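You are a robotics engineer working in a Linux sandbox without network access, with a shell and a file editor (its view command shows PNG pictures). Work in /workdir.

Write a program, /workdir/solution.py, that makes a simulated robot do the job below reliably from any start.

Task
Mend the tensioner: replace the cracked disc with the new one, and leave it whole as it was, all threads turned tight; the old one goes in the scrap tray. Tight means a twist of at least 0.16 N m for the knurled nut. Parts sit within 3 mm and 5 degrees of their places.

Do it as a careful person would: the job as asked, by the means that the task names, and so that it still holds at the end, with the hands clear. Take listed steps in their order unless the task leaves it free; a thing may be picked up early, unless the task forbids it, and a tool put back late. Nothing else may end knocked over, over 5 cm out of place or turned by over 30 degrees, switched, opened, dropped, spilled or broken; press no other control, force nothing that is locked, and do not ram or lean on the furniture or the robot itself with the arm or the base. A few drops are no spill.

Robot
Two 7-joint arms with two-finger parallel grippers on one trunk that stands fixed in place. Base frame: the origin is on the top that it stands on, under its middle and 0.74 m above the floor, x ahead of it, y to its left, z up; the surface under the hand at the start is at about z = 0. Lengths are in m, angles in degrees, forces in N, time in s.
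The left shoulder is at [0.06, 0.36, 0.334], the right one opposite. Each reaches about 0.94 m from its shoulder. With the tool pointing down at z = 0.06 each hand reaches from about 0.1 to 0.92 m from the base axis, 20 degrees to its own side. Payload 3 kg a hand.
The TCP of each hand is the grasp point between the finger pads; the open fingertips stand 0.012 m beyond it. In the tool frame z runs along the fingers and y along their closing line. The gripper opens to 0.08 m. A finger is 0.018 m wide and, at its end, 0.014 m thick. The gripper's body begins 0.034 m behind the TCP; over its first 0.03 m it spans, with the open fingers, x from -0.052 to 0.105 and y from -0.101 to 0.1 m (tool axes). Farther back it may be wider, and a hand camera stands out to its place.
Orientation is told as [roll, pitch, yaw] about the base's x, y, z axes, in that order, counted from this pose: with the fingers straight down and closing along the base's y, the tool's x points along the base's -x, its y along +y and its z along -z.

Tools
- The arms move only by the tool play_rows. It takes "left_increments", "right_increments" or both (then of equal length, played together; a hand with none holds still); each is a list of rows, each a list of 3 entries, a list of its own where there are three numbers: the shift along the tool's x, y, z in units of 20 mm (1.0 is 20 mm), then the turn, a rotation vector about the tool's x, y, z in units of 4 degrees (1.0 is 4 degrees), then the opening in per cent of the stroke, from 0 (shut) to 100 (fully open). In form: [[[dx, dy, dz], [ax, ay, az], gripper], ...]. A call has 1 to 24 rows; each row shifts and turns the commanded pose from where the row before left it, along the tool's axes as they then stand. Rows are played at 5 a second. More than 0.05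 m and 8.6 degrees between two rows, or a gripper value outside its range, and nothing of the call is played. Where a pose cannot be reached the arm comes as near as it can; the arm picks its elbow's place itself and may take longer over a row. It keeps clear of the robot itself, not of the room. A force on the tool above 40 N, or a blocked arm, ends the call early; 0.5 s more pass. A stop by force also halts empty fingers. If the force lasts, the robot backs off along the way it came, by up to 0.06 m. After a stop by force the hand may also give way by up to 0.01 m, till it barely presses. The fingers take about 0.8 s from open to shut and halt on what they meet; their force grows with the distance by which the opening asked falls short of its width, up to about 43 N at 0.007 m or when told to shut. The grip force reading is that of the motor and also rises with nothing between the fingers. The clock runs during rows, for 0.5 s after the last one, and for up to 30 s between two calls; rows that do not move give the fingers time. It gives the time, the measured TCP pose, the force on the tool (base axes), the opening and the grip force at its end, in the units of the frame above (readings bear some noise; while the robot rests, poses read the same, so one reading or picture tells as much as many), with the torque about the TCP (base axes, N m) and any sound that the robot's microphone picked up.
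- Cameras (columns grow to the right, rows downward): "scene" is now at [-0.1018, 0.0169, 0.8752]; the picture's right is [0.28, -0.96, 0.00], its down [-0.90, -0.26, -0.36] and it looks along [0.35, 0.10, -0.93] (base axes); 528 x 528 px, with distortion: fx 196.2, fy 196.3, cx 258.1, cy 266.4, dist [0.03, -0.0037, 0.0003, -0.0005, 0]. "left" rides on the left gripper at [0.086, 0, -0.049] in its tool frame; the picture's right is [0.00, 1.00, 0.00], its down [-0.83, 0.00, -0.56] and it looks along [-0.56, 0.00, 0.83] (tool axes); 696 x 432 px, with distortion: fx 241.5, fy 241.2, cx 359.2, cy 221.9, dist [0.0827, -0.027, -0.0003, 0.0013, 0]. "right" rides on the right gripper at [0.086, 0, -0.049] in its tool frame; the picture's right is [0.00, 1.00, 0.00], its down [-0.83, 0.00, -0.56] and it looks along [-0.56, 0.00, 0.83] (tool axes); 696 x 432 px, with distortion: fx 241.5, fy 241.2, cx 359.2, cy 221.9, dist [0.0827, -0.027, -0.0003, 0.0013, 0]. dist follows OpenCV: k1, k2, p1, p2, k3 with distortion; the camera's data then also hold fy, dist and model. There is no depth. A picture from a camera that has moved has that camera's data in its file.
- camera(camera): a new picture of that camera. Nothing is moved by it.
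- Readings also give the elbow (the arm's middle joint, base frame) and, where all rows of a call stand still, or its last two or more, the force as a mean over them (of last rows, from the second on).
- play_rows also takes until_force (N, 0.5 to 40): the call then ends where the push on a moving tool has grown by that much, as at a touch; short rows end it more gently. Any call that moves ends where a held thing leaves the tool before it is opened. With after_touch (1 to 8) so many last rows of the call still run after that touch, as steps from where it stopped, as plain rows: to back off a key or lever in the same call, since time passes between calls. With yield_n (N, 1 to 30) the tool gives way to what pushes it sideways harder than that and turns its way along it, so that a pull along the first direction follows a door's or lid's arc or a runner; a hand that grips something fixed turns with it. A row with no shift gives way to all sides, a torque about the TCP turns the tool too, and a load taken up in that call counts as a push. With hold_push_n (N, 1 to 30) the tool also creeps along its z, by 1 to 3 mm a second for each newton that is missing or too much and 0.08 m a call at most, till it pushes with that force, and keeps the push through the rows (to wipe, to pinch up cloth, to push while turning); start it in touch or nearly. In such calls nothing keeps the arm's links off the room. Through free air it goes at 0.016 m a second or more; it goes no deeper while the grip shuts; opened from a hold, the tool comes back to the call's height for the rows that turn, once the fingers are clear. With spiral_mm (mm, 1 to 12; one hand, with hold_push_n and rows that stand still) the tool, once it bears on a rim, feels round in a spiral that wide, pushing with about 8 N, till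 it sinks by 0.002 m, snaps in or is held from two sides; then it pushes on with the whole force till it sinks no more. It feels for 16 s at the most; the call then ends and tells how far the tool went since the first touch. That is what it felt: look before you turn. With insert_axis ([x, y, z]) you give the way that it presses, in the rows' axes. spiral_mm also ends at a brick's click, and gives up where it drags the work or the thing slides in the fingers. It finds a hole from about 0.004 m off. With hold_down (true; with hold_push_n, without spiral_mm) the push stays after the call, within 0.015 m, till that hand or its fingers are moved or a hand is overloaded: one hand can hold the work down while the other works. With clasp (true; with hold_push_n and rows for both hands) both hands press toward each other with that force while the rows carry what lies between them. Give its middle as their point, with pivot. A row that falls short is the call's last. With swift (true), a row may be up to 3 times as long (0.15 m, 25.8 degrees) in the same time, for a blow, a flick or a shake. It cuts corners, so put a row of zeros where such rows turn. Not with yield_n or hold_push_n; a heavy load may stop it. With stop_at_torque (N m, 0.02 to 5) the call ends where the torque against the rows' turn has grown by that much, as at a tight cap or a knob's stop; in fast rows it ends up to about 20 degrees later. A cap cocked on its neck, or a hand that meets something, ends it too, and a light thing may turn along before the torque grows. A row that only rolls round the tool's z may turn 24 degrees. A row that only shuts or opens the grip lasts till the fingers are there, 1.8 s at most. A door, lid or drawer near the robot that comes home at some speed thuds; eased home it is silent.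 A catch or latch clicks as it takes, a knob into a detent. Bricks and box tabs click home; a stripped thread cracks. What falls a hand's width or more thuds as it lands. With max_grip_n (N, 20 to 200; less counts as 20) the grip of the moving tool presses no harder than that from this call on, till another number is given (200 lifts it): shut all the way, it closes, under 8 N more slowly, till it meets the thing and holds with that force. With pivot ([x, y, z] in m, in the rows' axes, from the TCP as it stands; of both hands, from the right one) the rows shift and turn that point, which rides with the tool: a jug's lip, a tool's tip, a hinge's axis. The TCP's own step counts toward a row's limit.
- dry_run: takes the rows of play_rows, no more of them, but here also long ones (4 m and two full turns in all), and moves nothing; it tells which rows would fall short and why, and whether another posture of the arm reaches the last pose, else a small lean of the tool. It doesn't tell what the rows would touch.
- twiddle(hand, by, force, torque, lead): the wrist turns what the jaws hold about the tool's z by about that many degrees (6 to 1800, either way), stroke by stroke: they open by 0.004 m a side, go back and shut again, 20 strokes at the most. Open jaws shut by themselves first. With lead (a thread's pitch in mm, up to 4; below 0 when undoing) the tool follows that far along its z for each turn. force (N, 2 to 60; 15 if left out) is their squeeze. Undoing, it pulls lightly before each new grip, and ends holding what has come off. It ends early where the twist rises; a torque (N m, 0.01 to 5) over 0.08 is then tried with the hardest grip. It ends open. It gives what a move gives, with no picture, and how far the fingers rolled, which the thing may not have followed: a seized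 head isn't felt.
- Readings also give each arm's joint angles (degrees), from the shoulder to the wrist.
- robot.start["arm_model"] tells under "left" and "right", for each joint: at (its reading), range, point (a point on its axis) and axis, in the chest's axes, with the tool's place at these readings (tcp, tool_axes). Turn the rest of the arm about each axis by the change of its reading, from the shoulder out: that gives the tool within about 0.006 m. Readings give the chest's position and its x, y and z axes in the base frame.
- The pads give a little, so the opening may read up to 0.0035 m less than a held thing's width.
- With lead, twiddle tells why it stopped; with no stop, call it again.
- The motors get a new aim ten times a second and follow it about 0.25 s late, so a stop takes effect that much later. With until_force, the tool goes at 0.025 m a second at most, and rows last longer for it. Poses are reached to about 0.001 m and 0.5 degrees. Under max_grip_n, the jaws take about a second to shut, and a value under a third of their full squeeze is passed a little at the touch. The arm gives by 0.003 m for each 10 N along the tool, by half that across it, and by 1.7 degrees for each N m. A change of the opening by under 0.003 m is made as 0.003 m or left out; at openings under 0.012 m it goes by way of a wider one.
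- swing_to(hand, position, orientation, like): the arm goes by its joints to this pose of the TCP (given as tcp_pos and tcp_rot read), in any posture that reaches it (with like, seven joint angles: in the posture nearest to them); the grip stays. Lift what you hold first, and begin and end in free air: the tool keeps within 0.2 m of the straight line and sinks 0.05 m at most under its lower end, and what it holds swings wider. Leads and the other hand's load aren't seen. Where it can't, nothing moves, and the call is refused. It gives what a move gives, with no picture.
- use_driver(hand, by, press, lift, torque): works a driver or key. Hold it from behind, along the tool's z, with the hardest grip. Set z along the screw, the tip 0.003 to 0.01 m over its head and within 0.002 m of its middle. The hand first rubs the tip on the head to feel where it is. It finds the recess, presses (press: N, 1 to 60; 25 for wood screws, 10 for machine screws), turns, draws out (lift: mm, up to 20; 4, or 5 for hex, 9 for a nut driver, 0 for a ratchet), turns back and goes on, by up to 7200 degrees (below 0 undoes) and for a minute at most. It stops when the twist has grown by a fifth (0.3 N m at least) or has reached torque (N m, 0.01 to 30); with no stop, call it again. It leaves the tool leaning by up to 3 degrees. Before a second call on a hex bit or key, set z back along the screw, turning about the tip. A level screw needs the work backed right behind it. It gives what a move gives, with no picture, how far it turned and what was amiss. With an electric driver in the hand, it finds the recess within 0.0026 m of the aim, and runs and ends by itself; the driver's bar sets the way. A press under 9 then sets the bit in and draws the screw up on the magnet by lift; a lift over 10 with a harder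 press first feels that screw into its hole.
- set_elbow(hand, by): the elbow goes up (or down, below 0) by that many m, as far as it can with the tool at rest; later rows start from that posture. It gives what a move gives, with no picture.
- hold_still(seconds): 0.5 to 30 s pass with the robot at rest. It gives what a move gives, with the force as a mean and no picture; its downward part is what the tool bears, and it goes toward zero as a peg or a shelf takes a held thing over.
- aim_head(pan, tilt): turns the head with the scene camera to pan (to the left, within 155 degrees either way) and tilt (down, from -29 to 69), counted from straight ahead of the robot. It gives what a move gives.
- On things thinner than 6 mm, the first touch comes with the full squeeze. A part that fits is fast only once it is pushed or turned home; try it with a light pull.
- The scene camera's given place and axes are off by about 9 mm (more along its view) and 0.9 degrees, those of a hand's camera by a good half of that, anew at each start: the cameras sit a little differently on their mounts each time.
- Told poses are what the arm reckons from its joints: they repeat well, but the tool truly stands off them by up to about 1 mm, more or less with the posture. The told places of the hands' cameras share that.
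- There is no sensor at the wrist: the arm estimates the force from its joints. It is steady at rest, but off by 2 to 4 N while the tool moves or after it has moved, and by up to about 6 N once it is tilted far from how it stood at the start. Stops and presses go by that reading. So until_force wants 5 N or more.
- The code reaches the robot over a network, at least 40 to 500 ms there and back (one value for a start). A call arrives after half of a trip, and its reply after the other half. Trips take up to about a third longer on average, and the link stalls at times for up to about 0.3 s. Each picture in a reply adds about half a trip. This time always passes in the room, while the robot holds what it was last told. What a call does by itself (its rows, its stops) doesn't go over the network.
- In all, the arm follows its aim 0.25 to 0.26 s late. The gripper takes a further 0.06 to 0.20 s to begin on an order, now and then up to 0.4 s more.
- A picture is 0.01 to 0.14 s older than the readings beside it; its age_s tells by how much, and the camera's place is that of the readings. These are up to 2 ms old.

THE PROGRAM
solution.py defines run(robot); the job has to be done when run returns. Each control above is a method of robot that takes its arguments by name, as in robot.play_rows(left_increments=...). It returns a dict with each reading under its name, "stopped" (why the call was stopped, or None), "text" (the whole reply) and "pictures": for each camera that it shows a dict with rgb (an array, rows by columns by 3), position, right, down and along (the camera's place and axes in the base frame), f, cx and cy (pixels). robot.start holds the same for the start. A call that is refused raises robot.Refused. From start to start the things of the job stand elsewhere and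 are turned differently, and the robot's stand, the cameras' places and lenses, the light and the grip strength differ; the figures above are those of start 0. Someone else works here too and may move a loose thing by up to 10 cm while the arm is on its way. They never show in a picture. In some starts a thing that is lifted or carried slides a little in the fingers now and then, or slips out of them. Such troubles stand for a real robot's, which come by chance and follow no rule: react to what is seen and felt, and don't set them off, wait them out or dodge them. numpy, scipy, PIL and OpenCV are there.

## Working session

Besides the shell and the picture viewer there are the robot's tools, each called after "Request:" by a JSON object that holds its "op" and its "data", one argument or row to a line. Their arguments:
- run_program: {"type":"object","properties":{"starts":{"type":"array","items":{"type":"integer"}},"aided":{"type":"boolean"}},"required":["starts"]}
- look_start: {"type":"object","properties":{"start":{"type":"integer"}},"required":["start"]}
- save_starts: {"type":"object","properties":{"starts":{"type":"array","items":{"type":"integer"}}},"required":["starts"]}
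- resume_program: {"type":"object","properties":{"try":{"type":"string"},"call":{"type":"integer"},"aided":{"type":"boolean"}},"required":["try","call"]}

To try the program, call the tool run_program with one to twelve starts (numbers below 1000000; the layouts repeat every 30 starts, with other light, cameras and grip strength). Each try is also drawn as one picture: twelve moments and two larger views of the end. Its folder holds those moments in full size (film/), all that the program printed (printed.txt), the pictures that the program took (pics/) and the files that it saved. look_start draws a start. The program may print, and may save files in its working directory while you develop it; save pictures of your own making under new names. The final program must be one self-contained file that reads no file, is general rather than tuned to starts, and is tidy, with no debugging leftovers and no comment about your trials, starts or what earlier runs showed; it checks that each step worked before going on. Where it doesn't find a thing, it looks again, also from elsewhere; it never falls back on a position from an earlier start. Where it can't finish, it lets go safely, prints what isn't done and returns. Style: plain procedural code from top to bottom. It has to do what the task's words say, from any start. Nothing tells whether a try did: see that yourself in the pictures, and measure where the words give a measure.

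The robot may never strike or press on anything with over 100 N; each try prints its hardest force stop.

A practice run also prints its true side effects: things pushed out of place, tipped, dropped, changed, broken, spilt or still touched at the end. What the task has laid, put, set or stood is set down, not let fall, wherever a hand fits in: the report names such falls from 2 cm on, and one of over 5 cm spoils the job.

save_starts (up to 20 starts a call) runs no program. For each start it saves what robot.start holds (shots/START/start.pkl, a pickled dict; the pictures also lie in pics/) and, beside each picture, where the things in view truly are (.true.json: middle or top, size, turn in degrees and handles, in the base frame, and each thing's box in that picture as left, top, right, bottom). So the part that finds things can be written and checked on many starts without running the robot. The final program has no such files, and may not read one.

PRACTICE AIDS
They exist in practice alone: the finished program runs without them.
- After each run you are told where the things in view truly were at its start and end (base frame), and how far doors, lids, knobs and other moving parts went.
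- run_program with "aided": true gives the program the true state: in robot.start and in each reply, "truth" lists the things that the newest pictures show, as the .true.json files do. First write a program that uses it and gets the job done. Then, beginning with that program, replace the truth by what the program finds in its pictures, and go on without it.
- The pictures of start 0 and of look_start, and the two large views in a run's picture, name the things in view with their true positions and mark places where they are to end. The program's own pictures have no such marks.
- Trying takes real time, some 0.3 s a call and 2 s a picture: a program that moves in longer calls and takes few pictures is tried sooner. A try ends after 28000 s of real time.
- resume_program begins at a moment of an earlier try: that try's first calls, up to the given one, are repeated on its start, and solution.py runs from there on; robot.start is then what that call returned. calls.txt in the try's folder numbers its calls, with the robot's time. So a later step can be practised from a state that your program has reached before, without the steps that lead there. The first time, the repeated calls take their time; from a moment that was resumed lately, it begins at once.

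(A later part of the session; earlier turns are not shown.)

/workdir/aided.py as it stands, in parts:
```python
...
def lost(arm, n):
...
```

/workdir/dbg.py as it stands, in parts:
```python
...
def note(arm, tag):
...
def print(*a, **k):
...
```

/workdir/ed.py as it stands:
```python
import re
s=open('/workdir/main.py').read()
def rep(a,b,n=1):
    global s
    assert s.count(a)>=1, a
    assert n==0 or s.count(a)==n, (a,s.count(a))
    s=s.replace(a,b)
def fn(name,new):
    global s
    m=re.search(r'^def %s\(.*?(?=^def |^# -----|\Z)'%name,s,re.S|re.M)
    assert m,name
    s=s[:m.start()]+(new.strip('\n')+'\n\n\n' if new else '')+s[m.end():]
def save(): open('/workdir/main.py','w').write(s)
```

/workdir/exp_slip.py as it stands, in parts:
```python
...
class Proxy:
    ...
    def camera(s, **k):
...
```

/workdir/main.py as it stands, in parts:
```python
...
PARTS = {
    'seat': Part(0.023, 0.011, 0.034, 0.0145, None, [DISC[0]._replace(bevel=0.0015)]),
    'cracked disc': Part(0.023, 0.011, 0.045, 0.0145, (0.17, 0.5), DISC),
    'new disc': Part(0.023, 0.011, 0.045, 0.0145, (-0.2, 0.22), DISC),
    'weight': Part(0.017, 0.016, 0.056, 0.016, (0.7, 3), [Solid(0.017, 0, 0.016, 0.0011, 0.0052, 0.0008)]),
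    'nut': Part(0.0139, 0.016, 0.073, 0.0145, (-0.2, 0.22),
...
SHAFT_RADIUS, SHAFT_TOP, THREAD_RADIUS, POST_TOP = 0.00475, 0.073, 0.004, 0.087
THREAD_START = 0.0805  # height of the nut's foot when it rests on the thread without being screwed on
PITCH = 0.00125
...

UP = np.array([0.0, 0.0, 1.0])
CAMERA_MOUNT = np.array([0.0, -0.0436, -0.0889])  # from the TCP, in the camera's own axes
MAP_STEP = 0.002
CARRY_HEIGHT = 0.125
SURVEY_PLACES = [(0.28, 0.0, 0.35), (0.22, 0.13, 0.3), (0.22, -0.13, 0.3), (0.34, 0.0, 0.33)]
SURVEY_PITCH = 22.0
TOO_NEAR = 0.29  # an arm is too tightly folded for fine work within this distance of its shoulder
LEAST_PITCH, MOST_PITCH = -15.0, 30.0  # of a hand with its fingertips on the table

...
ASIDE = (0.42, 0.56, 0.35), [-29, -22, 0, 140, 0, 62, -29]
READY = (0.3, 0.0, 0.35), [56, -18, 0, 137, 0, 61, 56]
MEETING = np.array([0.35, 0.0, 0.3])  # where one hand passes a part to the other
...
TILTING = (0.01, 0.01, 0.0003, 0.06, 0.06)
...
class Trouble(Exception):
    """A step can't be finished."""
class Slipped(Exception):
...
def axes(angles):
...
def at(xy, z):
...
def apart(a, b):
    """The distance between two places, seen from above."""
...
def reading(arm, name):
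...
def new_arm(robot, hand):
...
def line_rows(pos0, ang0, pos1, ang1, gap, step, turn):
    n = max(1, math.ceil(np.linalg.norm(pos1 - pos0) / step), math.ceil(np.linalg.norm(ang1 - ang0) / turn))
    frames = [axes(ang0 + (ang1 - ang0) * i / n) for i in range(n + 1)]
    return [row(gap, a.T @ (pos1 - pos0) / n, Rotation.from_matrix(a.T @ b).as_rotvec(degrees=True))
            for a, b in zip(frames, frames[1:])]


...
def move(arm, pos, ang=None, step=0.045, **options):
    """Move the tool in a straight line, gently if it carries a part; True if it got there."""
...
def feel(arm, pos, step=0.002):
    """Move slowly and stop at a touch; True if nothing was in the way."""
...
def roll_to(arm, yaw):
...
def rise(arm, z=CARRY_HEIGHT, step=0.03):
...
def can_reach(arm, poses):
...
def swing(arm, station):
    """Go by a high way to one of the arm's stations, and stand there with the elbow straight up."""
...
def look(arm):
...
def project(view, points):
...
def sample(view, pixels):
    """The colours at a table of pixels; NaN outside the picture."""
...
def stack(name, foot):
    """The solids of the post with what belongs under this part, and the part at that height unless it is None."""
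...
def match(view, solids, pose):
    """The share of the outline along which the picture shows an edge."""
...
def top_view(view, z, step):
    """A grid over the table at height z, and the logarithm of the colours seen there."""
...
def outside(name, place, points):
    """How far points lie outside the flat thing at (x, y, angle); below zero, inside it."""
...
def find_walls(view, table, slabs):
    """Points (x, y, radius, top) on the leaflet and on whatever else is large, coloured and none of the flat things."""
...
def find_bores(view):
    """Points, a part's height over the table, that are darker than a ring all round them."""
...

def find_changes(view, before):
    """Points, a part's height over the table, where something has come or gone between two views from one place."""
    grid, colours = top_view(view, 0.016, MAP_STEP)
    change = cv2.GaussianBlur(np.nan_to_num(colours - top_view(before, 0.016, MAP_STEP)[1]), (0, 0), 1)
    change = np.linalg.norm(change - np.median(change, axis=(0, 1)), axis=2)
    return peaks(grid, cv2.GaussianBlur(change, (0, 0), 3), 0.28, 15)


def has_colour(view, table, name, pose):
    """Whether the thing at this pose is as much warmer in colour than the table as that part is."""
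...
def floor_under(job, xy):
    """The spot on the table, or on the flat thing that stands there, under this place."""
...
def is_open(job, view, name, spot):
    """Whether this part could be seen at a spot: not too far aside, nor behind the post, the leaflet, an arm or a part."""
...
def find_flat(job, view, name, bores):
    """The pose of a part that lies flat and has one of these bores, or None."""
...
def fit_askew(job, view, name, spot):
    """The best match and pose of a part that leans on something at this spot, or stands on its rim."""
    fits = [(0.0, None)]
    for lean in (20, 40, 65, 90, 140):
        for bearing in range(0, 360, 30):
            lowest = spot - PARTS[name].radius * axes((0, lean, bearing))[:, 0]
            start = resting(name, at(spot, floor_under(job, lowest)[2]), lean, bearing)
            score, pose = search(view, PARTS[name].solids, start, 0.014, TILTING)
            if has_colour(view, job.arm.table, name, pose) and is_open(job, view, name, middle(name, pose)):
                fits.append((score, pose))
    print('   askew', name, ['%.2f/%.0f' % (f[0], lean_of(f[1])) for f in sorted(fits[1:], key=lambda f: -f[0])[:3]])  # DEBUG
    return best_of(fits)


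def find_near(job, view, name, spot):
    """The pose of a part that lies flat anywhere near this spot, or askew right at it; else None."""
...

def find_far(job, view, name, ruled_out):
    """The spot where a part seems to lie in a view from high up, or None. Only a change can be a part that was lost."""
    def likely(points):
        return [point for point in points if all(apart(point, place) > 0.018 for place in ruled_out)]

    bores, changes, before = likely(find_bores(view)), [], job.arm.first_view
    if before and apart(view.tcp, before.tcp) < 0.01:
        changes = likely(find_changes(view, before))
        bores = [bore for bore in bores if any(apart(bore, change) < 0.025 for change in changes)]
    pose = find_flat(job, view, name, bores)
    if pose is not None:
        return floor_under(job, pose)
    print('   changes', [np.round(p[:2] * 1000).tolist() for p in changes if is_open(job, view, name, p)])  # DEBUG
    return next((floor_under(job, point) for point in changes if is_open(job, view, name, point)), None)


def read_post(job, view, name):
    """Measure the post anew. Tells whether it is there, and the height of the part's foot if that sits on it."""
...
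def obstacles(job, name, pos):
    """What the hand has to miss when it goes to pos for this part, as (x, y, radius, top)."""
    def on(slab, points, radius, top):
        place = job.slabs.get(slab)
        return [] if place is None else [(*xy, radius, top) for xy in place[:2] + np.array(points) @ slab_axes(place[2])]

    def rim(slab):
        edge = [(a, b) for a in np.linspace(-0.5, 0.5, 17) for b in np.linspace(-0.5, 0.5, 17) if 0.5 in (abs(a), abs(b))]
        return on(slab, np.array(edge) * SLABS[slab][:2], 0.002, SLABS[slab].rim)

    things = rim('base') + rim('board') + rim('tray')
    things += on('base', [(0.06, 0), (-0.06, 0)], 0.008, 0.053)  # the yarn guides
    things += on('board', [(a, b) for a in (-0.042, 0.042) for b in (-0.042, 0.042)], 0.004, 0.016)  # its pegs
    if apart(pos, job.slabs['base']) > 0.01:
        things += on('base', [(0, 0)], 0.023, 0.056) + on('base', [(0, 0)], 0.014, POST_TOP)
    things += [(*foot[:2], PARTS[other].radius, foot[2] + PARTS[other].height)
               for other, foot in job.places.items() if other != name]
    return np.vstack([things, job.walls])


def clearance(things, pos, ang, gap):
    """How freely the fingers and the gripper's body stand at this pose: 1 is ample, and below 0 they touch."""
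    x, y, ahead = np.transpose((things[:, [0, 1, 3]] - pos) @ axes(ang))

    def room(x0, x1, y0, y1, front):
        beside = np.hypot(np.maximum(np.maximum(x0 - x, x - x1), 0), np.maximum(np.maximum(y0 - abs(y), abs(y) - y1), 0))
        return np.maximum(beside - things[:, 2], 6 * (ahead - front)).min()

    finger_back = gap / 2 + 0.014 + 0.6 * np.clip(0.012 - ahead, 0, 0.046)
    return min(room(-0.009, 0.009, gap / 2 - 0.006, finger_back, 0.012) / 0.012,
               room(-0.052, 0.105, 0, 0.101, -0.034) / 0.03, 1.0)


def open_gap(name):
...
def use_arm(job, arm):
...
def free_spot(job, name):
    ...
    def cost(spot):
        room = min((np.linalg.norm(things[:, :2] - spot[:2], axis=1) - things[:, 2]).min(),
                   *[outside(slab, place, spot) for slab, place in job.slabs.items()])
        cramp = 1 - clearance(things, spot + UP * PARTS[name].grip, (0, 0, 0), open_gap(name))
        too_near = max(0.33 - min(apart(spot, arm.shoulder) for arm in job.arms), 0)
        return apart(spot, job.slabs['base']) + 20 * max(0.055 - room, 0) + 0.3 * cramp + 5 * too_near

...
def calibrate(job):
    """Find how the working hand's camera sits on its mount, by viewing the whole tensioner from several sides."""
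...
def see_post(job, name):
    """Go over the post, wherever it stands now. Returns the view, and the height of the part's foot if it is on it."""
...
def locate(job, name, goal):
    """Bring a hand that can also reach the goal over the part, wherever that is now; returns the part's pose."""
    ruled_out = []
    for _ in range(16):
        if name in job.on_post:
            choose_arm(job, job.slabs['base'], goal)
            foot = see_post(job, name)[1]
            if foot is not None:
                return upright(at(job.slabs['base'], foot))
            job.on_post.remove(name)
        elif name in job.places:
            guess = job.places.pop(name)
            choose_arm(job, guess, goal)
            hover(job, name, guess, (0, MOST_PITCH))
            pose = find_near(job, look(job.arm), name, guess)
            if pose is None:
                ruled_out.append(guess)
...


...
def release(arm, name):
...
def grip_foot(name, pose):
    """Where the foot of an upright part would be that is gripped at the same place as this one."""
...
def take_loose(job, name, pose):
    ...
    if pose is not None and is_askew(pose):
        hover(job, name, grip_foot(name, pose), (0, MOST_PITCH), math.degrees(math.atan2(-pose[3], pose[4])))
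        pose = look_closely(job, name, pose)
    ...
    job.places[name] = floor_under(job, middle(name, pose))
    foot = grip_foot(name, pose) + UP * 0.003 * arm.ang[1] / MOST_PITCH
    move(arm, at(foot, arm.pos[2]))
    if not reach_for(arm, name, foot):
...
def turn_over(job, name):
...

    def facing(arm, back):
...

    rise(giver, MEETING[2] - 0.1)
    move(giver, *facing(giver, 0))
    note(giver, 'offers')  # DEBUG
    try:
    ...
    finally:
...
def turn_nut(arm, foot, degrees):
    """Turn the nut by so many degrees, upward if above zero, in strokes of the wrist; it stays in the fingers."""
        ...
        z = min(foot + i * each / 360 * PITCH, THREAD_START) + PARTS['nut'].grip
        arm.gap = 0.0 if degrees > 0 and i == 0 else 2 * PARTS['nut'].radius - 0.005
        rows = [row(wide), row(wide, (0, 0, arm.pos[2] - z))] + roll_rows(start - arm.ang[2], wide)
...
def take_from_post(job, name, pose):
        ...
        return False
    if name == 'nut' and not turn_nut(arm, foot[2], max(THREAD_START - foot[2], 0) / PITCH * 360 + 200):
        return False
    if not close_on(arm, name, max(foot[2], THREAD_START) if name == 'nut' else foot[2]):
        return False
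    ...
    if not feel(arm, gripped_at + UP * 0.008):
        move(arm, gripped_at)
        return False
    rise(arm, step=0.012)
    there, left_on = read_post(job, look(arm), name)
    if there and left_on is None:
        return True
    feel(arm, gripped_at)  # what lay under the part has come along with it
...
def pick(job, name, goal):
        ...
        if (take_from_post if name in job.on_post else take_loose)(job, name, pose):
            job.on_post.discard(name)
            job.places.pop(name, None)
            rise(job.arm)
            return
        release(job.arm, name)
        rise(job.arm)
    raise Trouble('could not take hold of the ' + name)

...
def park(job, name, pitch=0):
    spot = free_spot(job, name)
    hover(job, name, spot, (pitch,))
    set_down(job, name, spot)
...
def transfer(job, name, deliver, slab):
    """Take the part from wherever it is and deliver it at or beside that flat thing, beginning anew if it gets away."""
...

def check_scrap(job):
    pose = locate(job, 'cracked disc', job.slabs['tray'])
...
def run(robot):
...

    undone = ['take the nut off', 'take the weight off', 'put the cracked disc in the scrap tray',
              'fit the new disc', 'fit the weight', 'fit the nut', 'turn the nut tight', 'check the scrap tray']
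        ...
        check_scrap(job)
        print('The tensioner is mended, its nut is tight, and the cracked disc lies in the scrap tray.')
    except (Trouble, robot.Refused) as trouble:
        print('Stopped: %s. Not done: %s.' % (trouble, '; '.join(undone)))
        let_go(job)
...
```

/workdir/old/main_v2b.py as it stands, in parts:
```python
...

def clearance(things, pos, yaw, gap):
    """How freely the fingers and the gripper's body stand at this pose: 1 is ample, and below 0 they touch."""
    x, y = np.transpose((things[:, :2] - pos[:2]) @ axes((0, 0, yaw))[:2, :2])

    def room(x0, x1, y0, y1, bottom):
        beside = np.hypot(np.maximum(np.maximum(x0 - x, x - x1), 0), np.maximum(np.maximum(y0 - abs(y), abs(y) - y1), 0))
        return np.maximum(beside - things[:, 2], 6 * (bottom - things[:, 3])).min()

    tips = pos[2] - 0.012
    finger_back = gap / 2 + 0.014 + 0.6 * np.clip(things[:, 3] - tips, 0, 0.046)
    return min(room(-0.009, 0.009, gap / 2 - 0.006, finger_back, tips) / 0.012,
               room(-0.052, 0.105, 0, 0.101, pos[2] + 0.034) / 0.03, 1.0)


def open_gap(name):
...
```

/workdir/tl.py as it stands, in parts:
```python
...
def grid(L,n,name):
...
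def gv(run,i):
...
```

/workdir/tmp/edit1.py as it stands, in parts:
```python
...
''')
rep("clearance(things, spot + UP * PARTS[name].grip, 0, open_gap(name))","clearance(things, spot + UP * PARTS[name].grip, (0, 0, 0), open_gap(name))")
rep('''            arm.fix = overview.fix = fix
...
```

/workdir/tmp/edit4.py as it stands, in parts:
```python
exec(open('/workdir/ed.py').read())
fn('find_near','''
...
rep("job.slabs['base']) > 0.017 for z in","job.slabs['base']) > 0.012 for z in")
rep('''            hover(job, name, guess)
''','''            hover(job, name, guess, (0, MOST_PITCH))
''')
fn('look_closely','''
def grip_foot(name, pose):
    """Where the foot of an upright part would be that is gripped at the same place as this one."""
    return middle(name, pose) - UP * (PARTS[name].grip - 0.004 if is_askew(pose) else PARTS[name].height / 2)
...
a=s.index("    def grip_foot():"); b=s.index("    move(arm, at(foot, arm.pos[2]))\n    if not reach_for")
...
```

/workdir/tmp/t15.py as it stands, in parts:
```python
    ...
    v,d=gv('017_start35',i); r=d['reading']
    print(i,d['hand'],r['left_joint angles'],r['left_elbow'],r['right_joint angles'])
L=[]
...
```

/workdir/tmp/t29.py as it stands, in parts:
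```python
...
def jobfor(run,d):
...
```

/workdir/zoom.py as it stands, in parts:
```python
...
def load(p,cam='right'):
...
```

```bash
cd /workdir && grep -E "slab base|INJECT|stroke|circled|stop |calibrated|pressed" runs/020_start9/log.txt | sed -E 's/\(right hand\)|\(left hand\)//; s/\/[0-9]+ \[/ [/' | cut -c1-150 | head -40; for s in 2 3 10; do echo == $s; grep -E "INJECT|TRUE .* (9[0-9]|8[0-9]|[1-7][0-9]|1[0-7][0-9])$|askew|clear -|offers" runs/020_start$s/log.txt | cut -c1-100 | head -14; done
```

```text
   slab base 0.85 [ 0.128 -0.062  1.745]
   calibrated left [-1.3  0.3 14.4] [0.25 0.06 0.46] [132.8 -61.6] [0.88, 0.87, 0.92, 0.84]
   slab base 0.87 [ 0.134 -0.062  1.745]
   slab base 0.85 [ 0.146 -0.054  1.745]
   calibrated right [-4.4 -4.6 -6.5] [ 1.01 -0.12 -0.32] [132.5 -62. ] [0.81, 0.83, 0.86, 0.77]
   slab base 0.88 [ 0.132 -0.062  1.763]
l stroke 0 of 10 by 233 t111 [132.1, -62.1, 88.1] [0.0, 0.1, 33.6] w 0.0266 43.9 F [-4.2, -0.2, 0.1] 
l stroke 9 of 10 by 233 t172 [132.9, -61.0, 94.9] [0.1, -0.2, 33.6] w 0.0266 26.9 F [0.8, -0.3, -1.3] 
l stroke 0 of 1 by 200 t192 [134.0, -62.5, 95.3] [0.0, -0.3, 3.3] w 0.0274 44.2 F [-0.8, -4.0, -1.4] 
l stop t195 [134.0, -62.0, 95.3] [-0.1, -0.3, 3.3] w 0.027 44.1 F [0.3, 1.7, -1.0] ['stopped in row 2 : touch']
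l stroke 0 of 1 by 200 t212 [135.7, -62.0, 94.5] [0.0, 0.0, 2.8] w 0.0274 44.2 F [2.3, 2.7, -1.5] 
l stop t214 [135.7, -62.0, 94.4] [0.0, 0.0, 3.1] w 0.0274 44.3 F [1.0, 1.1, -1.3] ['stopped in row 3 : touch']
l stroke 0 of 1 by 200 t228 [135.0, -61.9, 95.2] [0.2, 0.0, 3.3] w 0.0266 43.7 F [1.8, 1.0, -0.8] 
INJECT flip
r stop t270 [305.5, -59.0, 14.4] [0.2, -0.1, 0.1] w 0.0266 43.1 F [0.0, -1.3, 3.6] ['stopped in row 8 : touch']
l stop t314 [304.7, 15.1, 16.9] [-0.1, 0.0, 10.0] w 0.0333 43.0 F [0.2, 1.1, 0.2] ['stopped in row 8 : touch']
r stop t362 [236.3, 142.0, 19.3] [-0.3, 0.0, 30.1] w 0.0437 42.9 F [1.5, -1.6, 2.8] ['stopped in row 8 : touch']
l stop t432 [135.5, -62.3, 69.2] [0.1, -0.1, -20.1] w 0.044 42.7 F [1.8, 0.8, -1.3] ['stopped in row 20 : touch']
l circled 0.8 t435 [135.3, -62.2, 66.9] [0.1, -0.1, -20.0] w 0.044 42.6 F [3.3, -0.2, -0.5] 
l stop t437 [135.4, -62.2, 58.5] [0.1, -0.1, -20.1] w 0.044 42.8 F [1.3, 0.5, -0.8] ['stopped in row 5 : touch']
l pressed new disc to 0.0448 t437 [135.4, -62.2, 58.5] [0.1, -0.1, -20.1] w 0.044 42.8 F [1.3, 0.5, -0.8] ['stopped in row 5 : touch']
INJECT weight 11 of 13
   slab base 0.88 [ 0.136 -0.062  1.99 ]
l stop t499 [135.1, -62.1, 87.7] [-0.2, 0.0, 0.1] w 0.0326 42.9 F [1.5, 0.5, -1.7] ['stopped in row 12 : touch']
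l circled 0.8 t502 [134.8, -62.0, 85.3] [-0.2, 0.0, 0.1] w 0.0326 42.0 F [2.4, -0.1, -1.2] 
l stop t504 [135.0, -62.1, 71.7] [-0.2, 0.0, 0.1] w 0.0326 42.2 F [1.0, 1.6, 0.0] ['stopped in row 8 : touch']
l pressed weight to 0.0560 t504 [135.0, -62.1, 71.7] [-0.2, 0.0, 0.1] w 0.0326 42.2 F [1.0, 1.6, 0.0] ['stopped in row 8 : touch']
   slab base 0.88 [ 0.136 -0.062  1.99 ]
l stop t547 [179.7, -113.2, 228.6] [-7.1, -48.7, -81.5] w 0.0263 41.2 F [0.5, 1.8, -1.0] ['left hand out of reach, approached as far as the arm can: r
l stop t557 [305.2, -58.1, 20.9] [0.1, 0.1, -30.0] w 0.0263 41.6 F [1.0, -0.3, -0.7] ['stopped in row 3 : touch']
== 2
INJECT flip
r offers t173/470 [350.9, 0.0, 299.2] [90.1, -44.9, -0.3] w 0.0274 32.4 F [-1.2, -2.1, 1.0] 
INJECT cracked disc 7 of 9
r hover cracked disc clear -0.07 t281/685 [296.6, 151.2, 125.8] [0.3, 29.8, 0.1] w 0.0559 0.1 F [0.3
      TRUE cracked disc [0.319, 0.104, 0.019] 141
   askew cracked disc []
r hover cracked disc clear -0.07 t297/711 [324.4, 104.4, 125.2] [0.1, 30.1, 89.9] w 0.0802 0.2 F [0.
   askew cracked disc ['0.97/143', '0.95/39', '0.95/39']
   askew cracked disc ['0.97/39', '0.97/39', '0.95/141']
r hover cracked disc clear -0.09 t315/738 [320.0, 103.4, 125.3] [-0.1, 0.3, -78.1] w 0.0581 0.1 F [0
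   askew cracked disc ['0.93/43', '0.93/45', '0.93/45']
INJECT cracked disc 6 of 8
INJECT cracked disc 6 of 8
r hover cracked disc clear -0.03 t402/886 [264.9, 171.8, 124.8] [0.3, -0.1, -29.9] w 0.0559 0.2 F [-
== 3
INJECT flip
r offers t178/512 [350.3, 0.3, 299.7] [90.0, -44.8, -0.2] w 0.0266 44.9 F [-2.3, 2.8, -0.2] 
INJECT weight 6 of 8
INJECT weight 4 of 5
INJECT weight 3 of 5
   askew nut ['0.74/17', '0.71/17', '0.69/17']
   askew nut ['0.73/17', '0.72/157', '0.71/27']
r offers t530/1189 [350.1, -0.3, 300.5] [90.3, -44.8, -0.3] w 0.0264 45.0 F [-3.4, 3.5, -1.9] 
== 10
INJECT nut 11 of 13
INJECT weight 9 of 10
INJECT cracked disc 11 of 13
   askew cracked disc ['0.80/1', '0.80/2', '0.78/2']
r hover cracked disc clear -0.17 t346/815 [333.4, 116.6, 125.4] [0.1, -0.2, -0.1] w 0.056 0.1 F [-0.
r hover cracked disc clear -0.17 t359/836 [333.7, 116.2, 125.1] [0.0, 0.2, -0.2] w 0.0548 0.0 F [-0.
r hover cracked disc clear -0.17 t373/858 [334.1, 115.9, 124.6] [0.0, 0.1, -0.2] w 0.0548 0.1 F [-0.
r hover cracked disc clear -0.17 t386/877 [333.8, 116.1, 124.4] [-0.1, 0.1, 0.3] w 0.0548 0.0 F [0.1
r hover cracked disc clear -0.17 t398/897 [333.0, 116.6, 124.5] [-0.1, 0.1, -0.2] w 0.0548 0.0 F [1.
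r hover cracked disc clear -0.17 t411/918 [333.7, 116.8, 124.9] [-0.2, -0.2, 0.2] w 0.0548 0.1 F [0.
r hover cracked disc clear -0.17 t424/939 [334.0, 116.5, 125.1] [0.3, -0.2, 0.1] w 0.0548 0.2 F [1.2
r hover cracked disc clear -0.17 t437/959 [333.5, 116.6, 124.5] [0.1, 0.0, 0.0] w 0.0548 0.1 F [0.0,
```

```bash
cd /workdir && cat > exp_probe.py <<'E'

def run(robot):
    T = {t['name']: t for t in robot.start['truth']}
    post = np.array(T['tensioner base']['centre'])
    arms = [new_arm(robot, 'left'), new_arm(robot, 'right')]
    for arm in arms: move(arm, at(arm.pos, 0.35), (0, 0, 0))
    for arm in sorted(arms, key=lambda arm: -arm.side * arm.pos[1]): swing(arm, ASIDE)
    arm, other = arms[1], arms[0]
    swing(arm, READY)
    move(arm, (0.33, -0.05, 0.25), (0, 0, 0))
    arm.gap = 0.045
    move(other, (0.33, 0.15, 0.30), (-90, 0, 0)); look(other)
    roll_to(arm, 90); look(other); roll_to(arm, 0)
    move(other, (0.4, 0.4, 0.35), (0, 0, 0)); swing(other, ASIDE)
    yaw = T['tensioner base']['yaw'] + 90
    for gap, x, y in ((0.06, -0.065, 0), (0.06, -0.055, 0), (0.06, -0.045, 0), (0.06, -0.035, 0), (0.06, 0.035, 0), (0.06, 0.05, 0), (0.06, 0.065, 0), (0.04, -0.045, 0.025), (0.04, 0.045, 0.025)):
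        arm.gap = gap
        p = post - axes((0, 0, yaw)) @ (x, y, 0)
        move(arm, at(p, 0.11), (0, 0, yaw))
        move(arm, at(p, 0.08))
        free = feel(arm, at(p, 0.033), 0.002)
        builtins.print('post at tool', x, y, 'gap', gap, 'free' if free else 'touch', 'z %.4f' % reading(arm, 'tcp_pos')[2], 'behind TCP %.4f' % (0.089 - reading(arm, 'tcp_pos')[2]))
        rise(arm, 0.11)
E
cat main.py dbg.py exp_probe.py > solution.py
```

```text
(no output)
```

Request:
{"op": "run_program", "data": {
  "starts": [2],
  "aided": true
}}

```text
start 2: the program ran to its end; ended at 109 s after 55 calls; force stops 0; side effects: none; picture: runs/021_start2/film.png
truly, at the start (base frame, m): tensioner base middle [0.309, 0.022, 0.043], turned -78.0 degrees; disc middle [0.35, -0.188, 0.014], turned -64.0 degrees; brass weight middle [0.309, 0.022, 0.064], turned -78.0 degrees; knurled nut middle [0.309, 0.022, 0.081], turned -78.0 degrees; cracked disc middle [0.309, 0.022, 0.05], turned -78.0 degrees; scrap tin top [0.289, 0.214, 0.004], turned -58.0 degrees; tensioner leaflet middle [0.588, 0.028, 0.133], turned -96.0 degrees; tensioner parts board middle [0.355, -0.189, 0.008], turned -100.0 degrees; scrap tray middle [0.289, 0.214, 0.013], turned -58.0 degrees
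truly, at the end (base frame, m): tensioner base middle [0.309, 0.022, 0.043], turned -78.0 degrees; seat plate middle [0.309, 0.022, 0.039], turned -78.0 degrees; disc middle [0.35, -0.188, 0.014], turned -64.0 degrees; brass weight middle [0.309, 0.022, 0.064], turned -78.0 degrees; knurled nut middle [0.309, 0.022, 0.081], turned -78.0 degrees; cracked disc middle [0.309, 0.022, 0.05], turned -78.0 degrees; scrap tin top [0.289, 0.214, 0.004], turned -58.0 degrees; tensioner parts board middle [0.355, -0.189, 0.008], turned -100.0 degrees; tensioner leaflet middle [0.588, 0.028, 0.133], turned -96.0 degrees; scrap tray middle [0.289, 0.214, 0.013], turned -58.0 degrees
post at tool -0.065 0 gap 0.06 free z 0.0323 behind TCP 0.0567
post at tool -0.055 0 gap 0.06 touch z 0.0437 behind TCP 0.0453
post at tool -0.045 0 gap 0.06 touch z 0.0438 behind TCP 0.0452
post at tool -0.035 0 gap 0.06 touch z 0.0437 behind TCP 0.0453
post at tool 0.035 0 gap 0.06 free z 0.0316 behind TCP 0.0574
post at tool 0.05 0 gap 0.06 free z 0.0309 behind TCP 0.0581
post at tool 0.065 0 gap 0.06 free z 0.0299 behind TCP 0.0591
post at tool -0.045 0.025 gap 0.04 touch z 0.0442 behind TCP 0.0448
post at tool 0.045 0.025 gap 0.04 free z 0.0324 behind TCP 0.0566
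```

```bash
cd /workdir && grep -v "slab" runs/020_start9/log.txt | sed -n '22,56p' | sed -E 's/\(right hand\)|\(left hand\)//; s/\/[0-9]+ \[/ [/' | cut -c1-170; cat > tmp/t31.py <<'E'
exec(open('/workdir/tl.py').read())
L=[]
for i in (1,2):
    v,d=gv('021_start2',i); L.append(np.clip(np.rot90(v.picture['rgb'],1).astype(float)*1.3,0,255).astype(np.uint8))
grid(L,2,'tmp/a.png')
E
python3 tmp/t31.py
```

```text
   calibrated right [-4.4 -4.6 -6.5] [ 1.01 -0.12 -0.32] [132.5 -62. ] [0.81, 0.83, 0.86, 0.77]
r swung [-2.890e+01 -2.460e+01 -1.000e-01  1.413e+02 -3.000e-01  6.320e+01
 -2.880e+01] t91 [420.1, -560.5, 349.9] [-0.3, 0.0, -0.1] w 0.0799 0.1 F [-1.4, -0.5, 2.1] 
l swung [ 54.9 -20.9   1.2 138.1   0.8  62.7  55.8] t97 [299.7, 0.4, 349.6] [-0.2, 0.1, 0.1] w 0.0799 0.0 F [-0.4, 0.3, -1.2] 
l hover nut clear 1.00 t100 [133.1, -61.1, 124.3] [0.4, 0.1, 0.0] w 0.0799 0.1 F [0.2, 0.8, -1.9] 
  v11 t101 [133.0, -61.0, 125.0] 0
   post nut 0.87 [132.9 -61.7] 0.073 bare 0.66 home 0.87
      foot 0.0731
l stroke 0 of 10 by 233 t111 [132.1, -62.1, 88.1] [0.0, 0.1, 33.6] w 0.0266 43.9 F [-4.2, -0.2, 0.1] 
l stroke 9 of 10 by 233 t172 [132.9, -61.0, 94.9] [0.1, -0.2, 33.6] w 0.0266 26.9 F [0.8, -0.3, -1.3] 
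l closed on nut t174 [132.9, -61.0, 94.9] [0.1, -0.2, 33.5] w 0.0266 42.8 F [0.7, -0.1, -1.3] 
l SLIPPED nut t178 [132.9, -61.0, 124.8] [0.1, -0.3, 33.5] w 0.0204 0.1 F [0.0, -0.1, -2.0] 
      TRUE brass weight [0.133, -0.061, 0.064] 0
      TRUE knurled nut [0.133, -0.061, 0.088] 0
      TRUE cracked disc [0.133, -0.061, 0.05] 0
  v12 t180 [133.0, -61.0, 125.0] 34
   post nut 0.89 [133.4 -60.9] 0.0805 bare 0.79 home 0.62
      foot 0.0806
l stroke 0 of 1 by 200 t192 [134.0, -62.5, 95.3] [0.0, -0.3, 3.3] w 0.0274 44.2 F [-0.8, -4.0, -1.4] 
l closed on nut t194 [134.0, -62.5, 95.3] [-0.1, -0.3, 3.3] w 0.027 44.2 F [0.1, 1.6, -1.3] 
l stop t195 [134.0, -62.0, 95.3] [-0.1, -0.3, 3.3] w 0.027 44.1 F [0.3, 1.7, -1.0] ['stopped in row 2 : touch']
      TRUE brass weight [0.135, -0.062, 0.064] 0
      TRUE knurled nut [0.135, -0.062, 0.088] 0
      TRUE cracked disc [0.135, -0.062, 0.05] 0
  v13 t199 [134.0, -61.0, 125.0] 3
   post nut 0.89 [135.5 -61.9] 0.0805 bare 0.77 home 0.62
      foot 0.0807
l stroke 0 of 1 by 200 t212 [135.7, -62.0, 94.5] [0.0, 0.0, 2.8] w 0.0274 44.2 F [2.3, 2.7, -1.5] 
l closed on nut t213 [135.7, -62.0, 94.5] [0.0, 0.0, 2.8] w 0.0274 43.9 F [2.6, 2.6, -1.5] 
l stop t214 [135.7, -62.0, 94.4] [0.0, 0.0, 3.1] w 0.0274 44.3 F [1.0, 1.1, -1.3] ['stopped in row 3 : touch']
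  v14 t218 [135.0, -62.0, 124.0] 3
   post nut 0.93 [135.4 -62.2] 0.0805 bare 0.77 home 0.63
      foot 0.0807
l stroke 0 of 1 by 200 t228 [135.0, -61.9, 95.2] [0.2, 0.0, 3.3] w 0.0266 43.7 F [1.8, 1.0, -0.8] 
l closed on nut t230 [135.1, -61.9, 95.2] [0.2, 0.0, 3.1] w 0.0266 43.7 F [1.7, 0.9, -0.8] 
```

View /workdir/tmp/a.png

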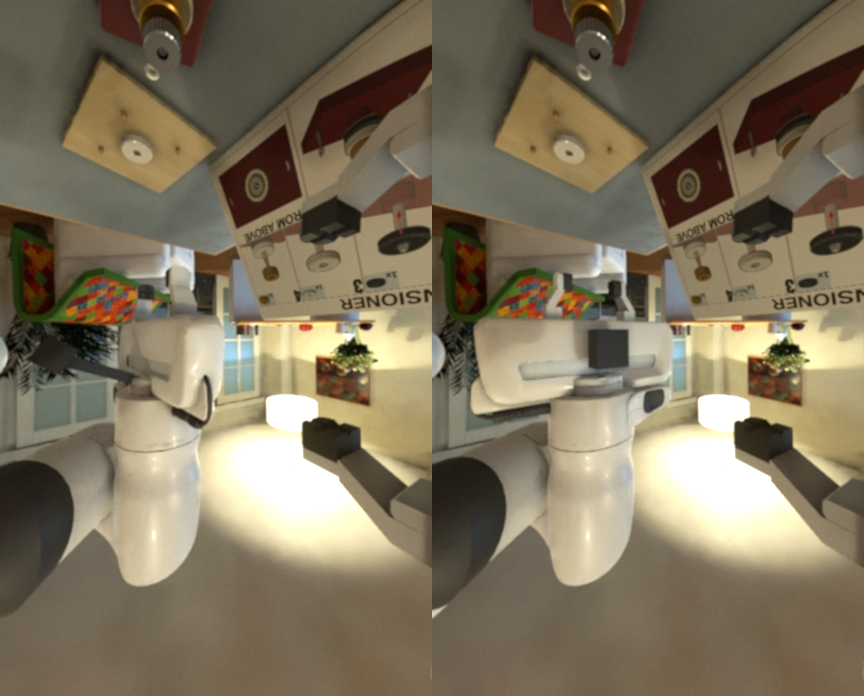

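```bash
cd /workdir && cat > tmp/t32.py <<'E'
exec(open('/workdir/tl.py').read())
import io, contextlib
L=[]
for i in (11,12,13,14,15,16,17,18,19,20):
    v,d=gv('020_start9',i)
    if apart(v.tcp,(0.134,-0.062))>0.02: continue
    g=np.stack(np.meshgrid(np.arange(0.22,0.05,-0.0007),np.arange(0.03,-0.15,-0.0007),[0.017],indexing='ij'),-1)[:,:,0]
    im=np.ascontiguousarray(np.clip(np.nan_to_num(sample(v,project(v,g)))*1.5,0,255).astype(np.uint8)); cv2.putText(im,'v%d t%.0f'%(i,d['reading']['clock']),(3,14),0,0.5,(255,255,0),1); L.append(im)
    print(i,d['reading']['left_joint angles'])
grid(L,4,'tmp/a.png')
E
python3 tmp/t32.py; grep -h -A1 "stroke 0 of 1 " runs/01[678]*/{log,printed}.txt 2>/dev/null | cut -c1-150 | head
```

```text
11 [59.0, 3.9, 20.5, 151.1, -3.1, 25.6, 82.4]
12 [62.1, 3.7, 17.6, 151.2, -3.0, 25.5, 116.0]
13 [58.2, 3.8, 21.4, 151.2, -3.1, 25.7, 85.5]
14 [57.5, 4.0, 21.7, 151.1, -3.6, 25.2, 85.5]
15 [56.9, 3.9, 22.3, 151.1, -3.6, 25.4, 85.6]
17 [58.8, 3.9, 20.5, 151.1, -3.4, 25.6, 82.3]
18 [61.8, 3.8, 17.7, 151.1, -2.9, 25.5, 82.1]
20 [-28.8, -24.6, -0.4, 141.3, 0.0, 63.1, -28.9]
```

View /workdir/tmp/a.png

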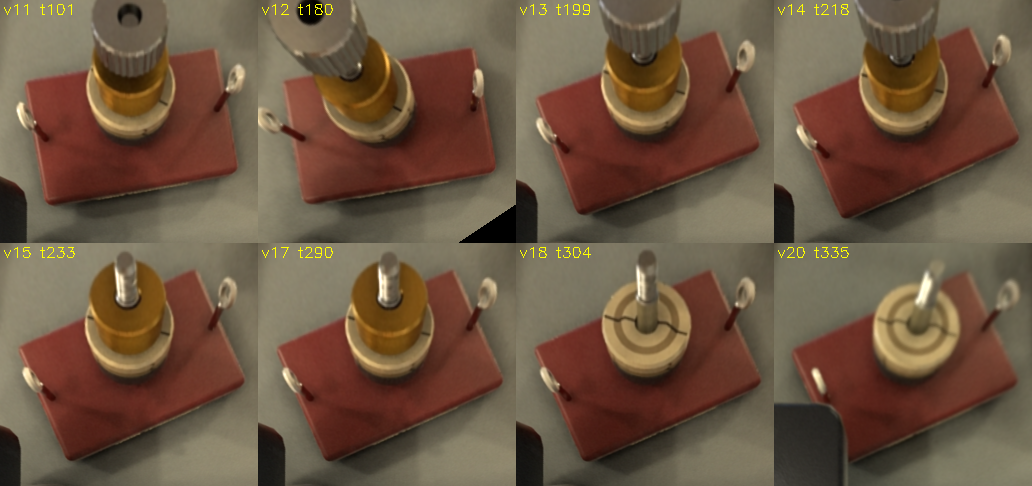

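```bash
cd /workdir && cat > tmp/edit5.py <<'E'
exec(open('/workdir/ed.py').read())
rep("math.ceil(np.linalg.norm(ang1 - ang0) / turn))","math.ceil(np.abs(ang1 - ang0).sum() / turn))")
rep('''UP = np.array([0.0, 0.0, 1.0])
''','''# The hand as boxes in the tool's axes: least and greatest x, half the width along y, and the height over the TCP.
HAND = [(-0.052, 0.021, 0.101, 0.042), (0.021, 0.105, 0.101, 0.056), (0.078, 0.105, 0.04, 0.034)]

UP = np.array([0.0, 0.0, 1.0])
''')
fn('find_changes','''
def find_changes(view, before):
    """Points, a part's height over the table, where something has come or gone between two views from one place."""
    grid, now = top_view(view, 0.016, MAP_STEP)
    then = top_view(before, 0.016, MAP_STEP)[1]
    now, then = [cv2.GaussianBlur(np.nan_to_num(colours), (0, 0), 0.7) for colours in (now, then + np.nanmedian(now - then))]
    beyond = np.maximum(now - cv2.dilate(then, np.ones((3, 3))), cv2.erode(then, np.ones((3, 3))) - now)
    return peaks(grid, cv2.GaussianBlur(np.linalg.norm(np.maximum(beyond, 0), axis=2), (0, 0), 3), 0.2, 15)
''')
rep('''        things += on('base', [(0, 0)], 0.023, 0.056) + on('base', [(0, 0)], 0.014, POST_TOP)
''','''        things += on('base', [(0, 0)], SHAFT_RADIUS, POST_TOP)
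        for other in job.on_post - {name} | {'seat'}:
            things += on('base', [(0, 0)], PARTS[other].radius, PARTS[other].home + PARTS[other].height)
''')
fn('clearance','''
def clearance(things, pos, yaw, gap):
    """How freely the fingers and the gripper's body stand at this pose: 1 is ample, and below 0 they touch."""
    x, y = np.transpose((things[:, :2] - pos[:2]) @ axes((0, 0, yaw))[:2, :2])
    over = things[:, 3] - pos[2]

    def room(x0, x1, y0, y1, bottom):
        dx, dy = np.maximum(x0 - x, x - x1), np.maximum(y0 - abs(y), abs(y) - y1)
        beside = np.hypot(np.maximum(dx, 0), np.maximum(dy, 0)) + np.minimum(np.maximum(dx, dy), 0)
        return np.maximum(beside - things[:, 2], 6 * (bottom - over)).min()

    fingers = room(-0.009, 0.009, gap / 2 - 0.006, gap / 2 + 0.014 + 0.6 * np.clip(over + 0.012, 0, 0.046), -0.012)
    return min(1.0, fingers / 0.012, *[room(x0, x1, -half, half, bottom) / 0.03 for x0, x1, half, bottom in HAND])
''')
fn('hover','''
def hover(job, name, foot, pitch=0, bearing=None):
    """Bring the hand over a place for the part's foot, turned to have the most room down there or across a bearing."""
    arm, pos = job.arm, foot + UP * PARTS[name].grip
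    things = obstacles(job, name, pos)

    def cost(yaw):
        room = clearance(things, pos, yaw, open_gap(name))
        return max(-room, 0), not -35 < -arm.side * yaw < 185, abs(yaw) / 2000 - room

    turns = np.arange(-60.0, 300, 10) if bearing is None else (60 - arm.side * bearing) % 180 + np.array([-60, 120])
    rise(arm)
    for _ in range(2):
        for yaw in sorted(-arm.side * turns, key=cost):
            way = [(at(pos, z), (0, pitch, yaw)) for z in (np.clip(arm.pos[2], CARRY_HEIGHT, 0.3), CARRY_HEIGHT, pos[2])]
            if can_reach(arm, way) and move(arm, *way[0]) and (arm.pos[2] < CARRY_HEIGHT + 0.003 or move(arm, *way[1])):
                note(arm, 'hover %s clear %.2f' % (name, clearance(things, pos, yaw, open_gap(name))))  # DEBUG
                return
        swing(arm, READY)
    raise Trouble('the hand could not get over the place of the ' + name)
''')
rep("PARTS[name].grip, (0, 0, 0), open_gap(name))","PARTS[name].grip, 0, open_gap(name))")
rep("hover(job, name, spot, (pitch,))","hover(job, name, spot, pitch)")
rep("hover(job, name, grip_foot(name, pose), (0, MOST_PITCH), math.degrees","hover(job, name, grip_foot(name, pose), bearing=math.degrees")
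rep('''            hover(job, name, guess, (0, MOST_PITCH))
            pose = find_near(job, look(job.arm), name, guess)
''','''            try:
                hover(job, name, guess)
                pose = find_near(job, look(job.arm), name, guess)
            except Trouble:
                pose = None
''')
rep("    foot = grip_foot(name, pose) + UP * 0.003 * arm.ang[1] / MOST_PITCH\n","    foot = grip_foot(name, pose)\n")
rep('''    rise(giver, MEETING[2] - 0.1)
    move(giver, *facing(giver, 0))
''','''    swing(giver, READY)
    move(giver, *facing(giver, 0))
''')
rep("        arm.gap = 0.0 if degrees > 0 and i == 0 else","        arm.gap = 0.0 if i == 0 and foot < PARTS['nut'].home + PITCH else")
rep('''    if name == 'nut' and not turn_nut(arm, foot[2], max(THREAD_START - foot[2], 0) / PITCH * 360 + 200):
        return False
''','''    screwed_on = (THREAD_START - foot[2]) / PITCH * 360 if name == 'nut' else 0
    if screwed_on > 200 and not turn_nut(arm, foot[2], screwed_on + 200):
        return False
''')
rep('''        move(arm, gripped_at)
        return False
''','''        move(arm, gripped_at)
        if name == 'nut':
            release(arm, name)
            turn_nut(arm, THREAD_START, 220)
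        return False
''')
rep('''            job.on_post.discard(name)
            job.places.pop(name, None)
            if apart(job.arm.pos, job.slabs['base']) < 0.015:
                job.on_post.add(name)
            else:
                job.places[name] = floor_under(job, job.arm.pos)
''','''            if apart(job.arm.pos, job.slabs['base']) < 0.06:
                job.on_post.add(name)
            else:
                job.places[name] = floor_under(job, job.arm.pos)
''')
fn('check_scrap','''
def is_scrapped(job):
    return outside('tray', job.slabs['tray'], locate(job, 'cracked disc', job.slabs['tray'])) < -0.015


def scrap_cracked_disc(job):
    try:
        transfer(job, 'cracked disc', scrap, 'tray')
    except Trouble:
        if job.arm.held or not is_scrapped(job):  # one that fell into a corner of the tray can't be gripped, nor need it be
            raise


def check_scrap(job):
    if not is_scrapped(job):
        scrap_cracked_disc(job)
''')
a=s.index("    undone = ['take the nut off'"); b=s.index("        print('The tensioner is mended")
s=s[:a]+'''    steps = [('take the nut off', transfer, 'nut', park, 'base'),
             ('take the weight off', transfer, 'weight', park, 'base'),
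             ('put the cracked disc in the scrap tray', scrap_cracked_disc),
             ('fit the new disc', transfer, 'new disc', put_on_post, 'base'),
             ('fit the weight', transfer, 'weight', put_on_post, 'base'),
             ('fit the nut', transfer, 'nut', put_on_post, 'base'),
             ('turn the nut tight', tighten),
             ('check the scrap tray', check_scrap)]
    try:
        for arm in job.arms:
            use_arm(job, arm)
            calibrate(job)
        while steps:
            _, step, *details = steps[0]
            step(job, *details)
            steps.pop(0)
'''+s[b:]
rep("'; '.join(undone)","'; '.join(step[0] for step in steps)")
save()
E
python3 tmp/edit5.py && cat > tmp/t33.py <<'E'
__name__='x'
exec(open('/workdir/tmp/t29.py').read())
_p=peaks
def peaks(grid,values,least,width):
    global VAL
    tops=(values>least)&(values==cv2.dilate(values,np.ones((width,width)))); VAL=-np.sort(-values[tops]); return _p(grid,values,least,width)
for run,bs in (('018_start31',(14,38,44)),('019_start0',(8,14,28)),('019_start7',(18,)),('019_start8',(8,28)),('020_start0',(17,19,21)),('020_start8',(17,)),('020_start6',(20,)),('020_start7',(30,)),('020_start9',(40,))):
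    for b in bs:
        v,d=gv(run,b); r=[gv(run,k) for k in (1,6)]; r=[x for x in r if x[1]['hand']==d['hand'] and x[0].tcp[2]>0.3][0][0]; r.fix=v.fix
        job=jobfor(run,d); job.walls=find_walls(v,d['table'],job.slabs)
        P=find_changes(v,r)
        print(run,b,[(round(p[0]*1000),round(p[1]*1000),round(float(s),2)) for p,s in zip(P,VAL) if is_open(job,v,'nut',p) and (run>'02' or p[0]<0.44)][:9])
E
python3 tmp/t33.py
```

```text
018_start31 14 [(88, -40, 0.61)]
018_start31 38 [(252, 152, 0.9), (256, 180, 0.65), (172, -14, 0.58), (296, -276, 0.34), (306, -294, 0.34), (264, -282, 0.31)]
018_start31 44 [(252, 152, 0.86), (256, 180, 0.61), (192, -60, 0.57), (304, -298, 0.33), (296, -276, 0.33), (264, -282, 0.31)]
019_start0 8 [(266, 136, 0.83)]
019_start0 14 [(266, 136, 0.81), (342, 134, 0.66)]
019_start0 28 [(348, 120, 1.11), (264, 136, 0.8), (68, -38, 0.23), (60, -148, 0.22)]
019_start7 18 [(340, 162, 1.51)]
019_start8 8 [(380, -244, 0.76)]
019_start8 28 [(354, -66, 0.9), (284, -54, 0.75), (380, -244, 0.74), (332, 228, 0.46), (250, 118, 0.34), (236, 0, 0.26), (246, -18, 0.26), (266, 18, 0.24), (250, 62, 0.23)]
020_start0 17 [(270, 234, 0.66), (254, 266, 0.58), (186, 44, 0.55), (520, 230, 0.53), (526, 284, 0.53), (278, 84, 0.38), (582, -280, 0.34), (270, 152, 0.3), (356, 12, 0.29)]
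020_start0 19 [(184, 46, 0.41), (552, -264, 0.24), (586, -252, 0.23)]
020_start0 21 [(186, 44, 0.48), (562, -260, 0.42), (584, -252, 0.42)]
020_start8 17 [(54, 34, 1.24), (30, 44, 1.11), (188, -16, 0.88), (290, 232, 0.43), (314, 106, 0.41), (498, 218, 0.32), (528, 252, 0.32), (394, 48, 0.26), (416, 72, 0.25)]
020_start6 20 [(370, 220, 1.46), (372, 150, 0.87), (252, 96, 0.84), (252, 124, 0.67), (568, -274, 0.53), (588, -266, 0.53)]
020_start7 30 [(316, 14, 1.75), (140, -28, 1.56), (294, 270, 1.41), (180, 10, 0.42), (184, 30, 0.41), (288, -42, 0.38), (624, -282, 0.31), (312, -70, 0.25), (558, -296, 0.24)]
020_start9 40 [(220, -12, 0.86), (154, -126, 0.56), (234, 116, 0.54), (236, 142, 0.53), (254, -166, 0.51), (106, -124, 0.51), (196, -98, 0.51), (72, -24, 0.43), (100, -8, 0.43)]
```

```bash
cd /workdir && cat > tmp/edit6.py <<'E'
exec(open('/workdir/ed.py').read())
fn('find_far','''
def find_far(job, view, name, ruled_out):
    """The spot where a part seems to lie in a view from high up, or None. Only a change can be a part that was lost."""
    def untried(points):
        return [point for point in points if all(apart(point, place) > 0.018 for place in ruled_out)]

    bores, changes, before = find_bores(view), [], job.arm.first_view
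    if before and apart(view.tcp, before.tcp) < 0.01:
        changes = find_changes(view, before)
        bores = [bore for bore in bores if any(apart(bore, change) < 0.025 for change in changes)]
    pose = find_flat(job, view, name, untried(bores))
    if pose is not None:
        return floor_under(job, pose)
    changes = [point for point in changes if point[0] < FINGERS_SEEN_AT and is_open(job, view, name, point)]
    print('   changes', [np.round(p[:2] * 1000).tolist() for p in changes[:5]])  # DEBUG
    return next((floor_under(job, point) for point in untried(changes[:4])), None)
''')
rep("SURVEY_PITCH = 22.0\n","SURVEY_PITCH = 22.0\nFINGERS_SEEN_AT = 0.45  # from the first of these places, the fingers stand before the table beyond this x\n")
rep("start, 0.014, TILTING","start, 0.022, TILTING")
save()
E
python3 tmp/edit6.py; python3 tmp/t29.py | grep "==" | head -15; awk '$2>176 && $2<181' runs/020_start9/calls.txt
cat > exp_resume.py <<'E'

def resumed(robot, run, hand, upto):
    import glob
    job = SimpleNamespace(robot=robot, arms=[new_arm(robot, 'left'), new_arm(robot, 'right')], arm=None,
                          slabs={}, walls=np.zeros((0, 4)), places={}, on_post={'cracked disc', 'weight', 'nut'})
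    for arm in job.arms:
        arm.gap = float(reading(arm, 'width')); arm.fix[:] = FIX[arm.hand]; arm.table = np.array(TABLE[arm.hand])
        if arm.hand == hand: job.arm = arm
    job.slabs = {k: np.array(v) for k, v in SLABS0.items()}
    return job
E
cat > mkres.py <<'E'
# prints the constants that a resumed harness needs
__name__='x'
exec(open('/workdir/tmp/t29.py').read())
run=sys.argv[1]; FIX={}; TABLE={}
for f in sorted(glob.glob(f'runs/{run}/v*_view.pkl')):
    d=pickle.load(open(f,'rb'))
    if np.any(d['fix']): FIX[d['hand']]=d['fix'].tolist(); TABLE[d['hand']]=d['table'].tolist()
for l in open(f'runs/{run}/log.txt'):
    m=re.match(r'   calibrated (\w+) \[(.*?)\] \[(.*?)\]',l)
    if m and m.group(1) not in FIX: FIX[m.group(1)]=[float(x)/1000 for x in m.group(2).split()]+[math.radians(float(x)) for x in m.group(3).split()]; TABLE[m.group(1)]=d['table'].tolist()
print('FIX =',FIX); print('TABLE =',TABLE); print('SLABS0 =',{k:v.tolist() for k,v in jobfor(run,d).slabs.items()})
E
cat > exp_nut.py <<'E'
def run(robot):
    job = resumed(Proxy(robot), '020_start9', 'left', 0)
    arm = job.arm
    rng = np.random.default_rng(0)
    release(arm, 'nut')
    for k in range(7):
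        try:
            pick(job, 'nut', job.slabs['base'])
            view, _ = see_post(job, 'nut')
            z = rng.uniform(0.098, 0.112)
            move(arm, at(arm.pos, 0.108)); feel(arm, at(arm.pos, z))
            print('INJECT at', z)
        except Slipped: print('real slip')
        release(arm, 'nut'); rise(arm); job.on_post.add('nut')
        T = {t['name']: t for t in robot.camera(camera='left')['truth']}
        builtins.print(k, [(T[n]['centre'], T[n]['yaw'], T[n]['tilt']) for n in ('tensioner base', 'knurled nut') if n in T])
E
(cat main.py dbg.py; echo "SEED, PFLIP = 0, 0"; cat exp_slip.py; echo "LEFT[0] = 0"; python3 mkres.py 020_start9; cat exp_resume.py exp_nut.py) > solution.py; python3 -m py_compile solution.py
```

```text
== 019_start0 9 nut (array([-0.6,  0.1,  0. ]), 180) 3.4s
== 019_start0 10 nut (array([ 0.7,  3.7, -9. ]), 21) 3.1s
== 019_start0 11 nut (array([-0.7,  0. ,  0. ]), 180) 2.5s
== 019_start0 29 cracked disc (array([ 1.3,  0.4, -2.4]), 34) 3.8s
== 019_start0 30 cracked disc (array([ 0.3,  1.9, -2.3]), 34) 4.4s
== 019_start0 31 cracked disc (array([-1.7,  0.4,  0.2]), 40) 2.3s
== 019_start8 29 cracked disc (array([-0.7, -0.2,  0.6]), 38) 3.3s
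== 019_start8 30 cracked disc (array([ 0.2, -0.9, -2. ]), 37) 3.2s
== 019_start8 31 cracked disc (array([-0.4, -0.1,  0.3]), 38) 2.2s
== 019_start7 19 weight (array([ 0.2, -0.5, -0.4]), 92) 3.4s
== 019_start7 20 weight (array([ 0.5,  0. , -0.9]), 91) 3.0s
== 019_start7 21 weight (array([ 0.5, -0.4, -0.4]), 92) 2.1s
== 019_start8 9 nut (array([-0.7, -1.4, -0.4]), 92) 2.5s
== 019_start8 10 nut (array([-0.7,  0.3,  1.9]), 63) 2.8s
== 019_start8 11 nut (array([ 0.6,  0.7, -1.1]), 94) 2.4s
83 176.8 s play_rows
84 177.8 s hold_still
85 178.8 s play_rows
86 179.8 s hold_still
87 179.9 s camera
```

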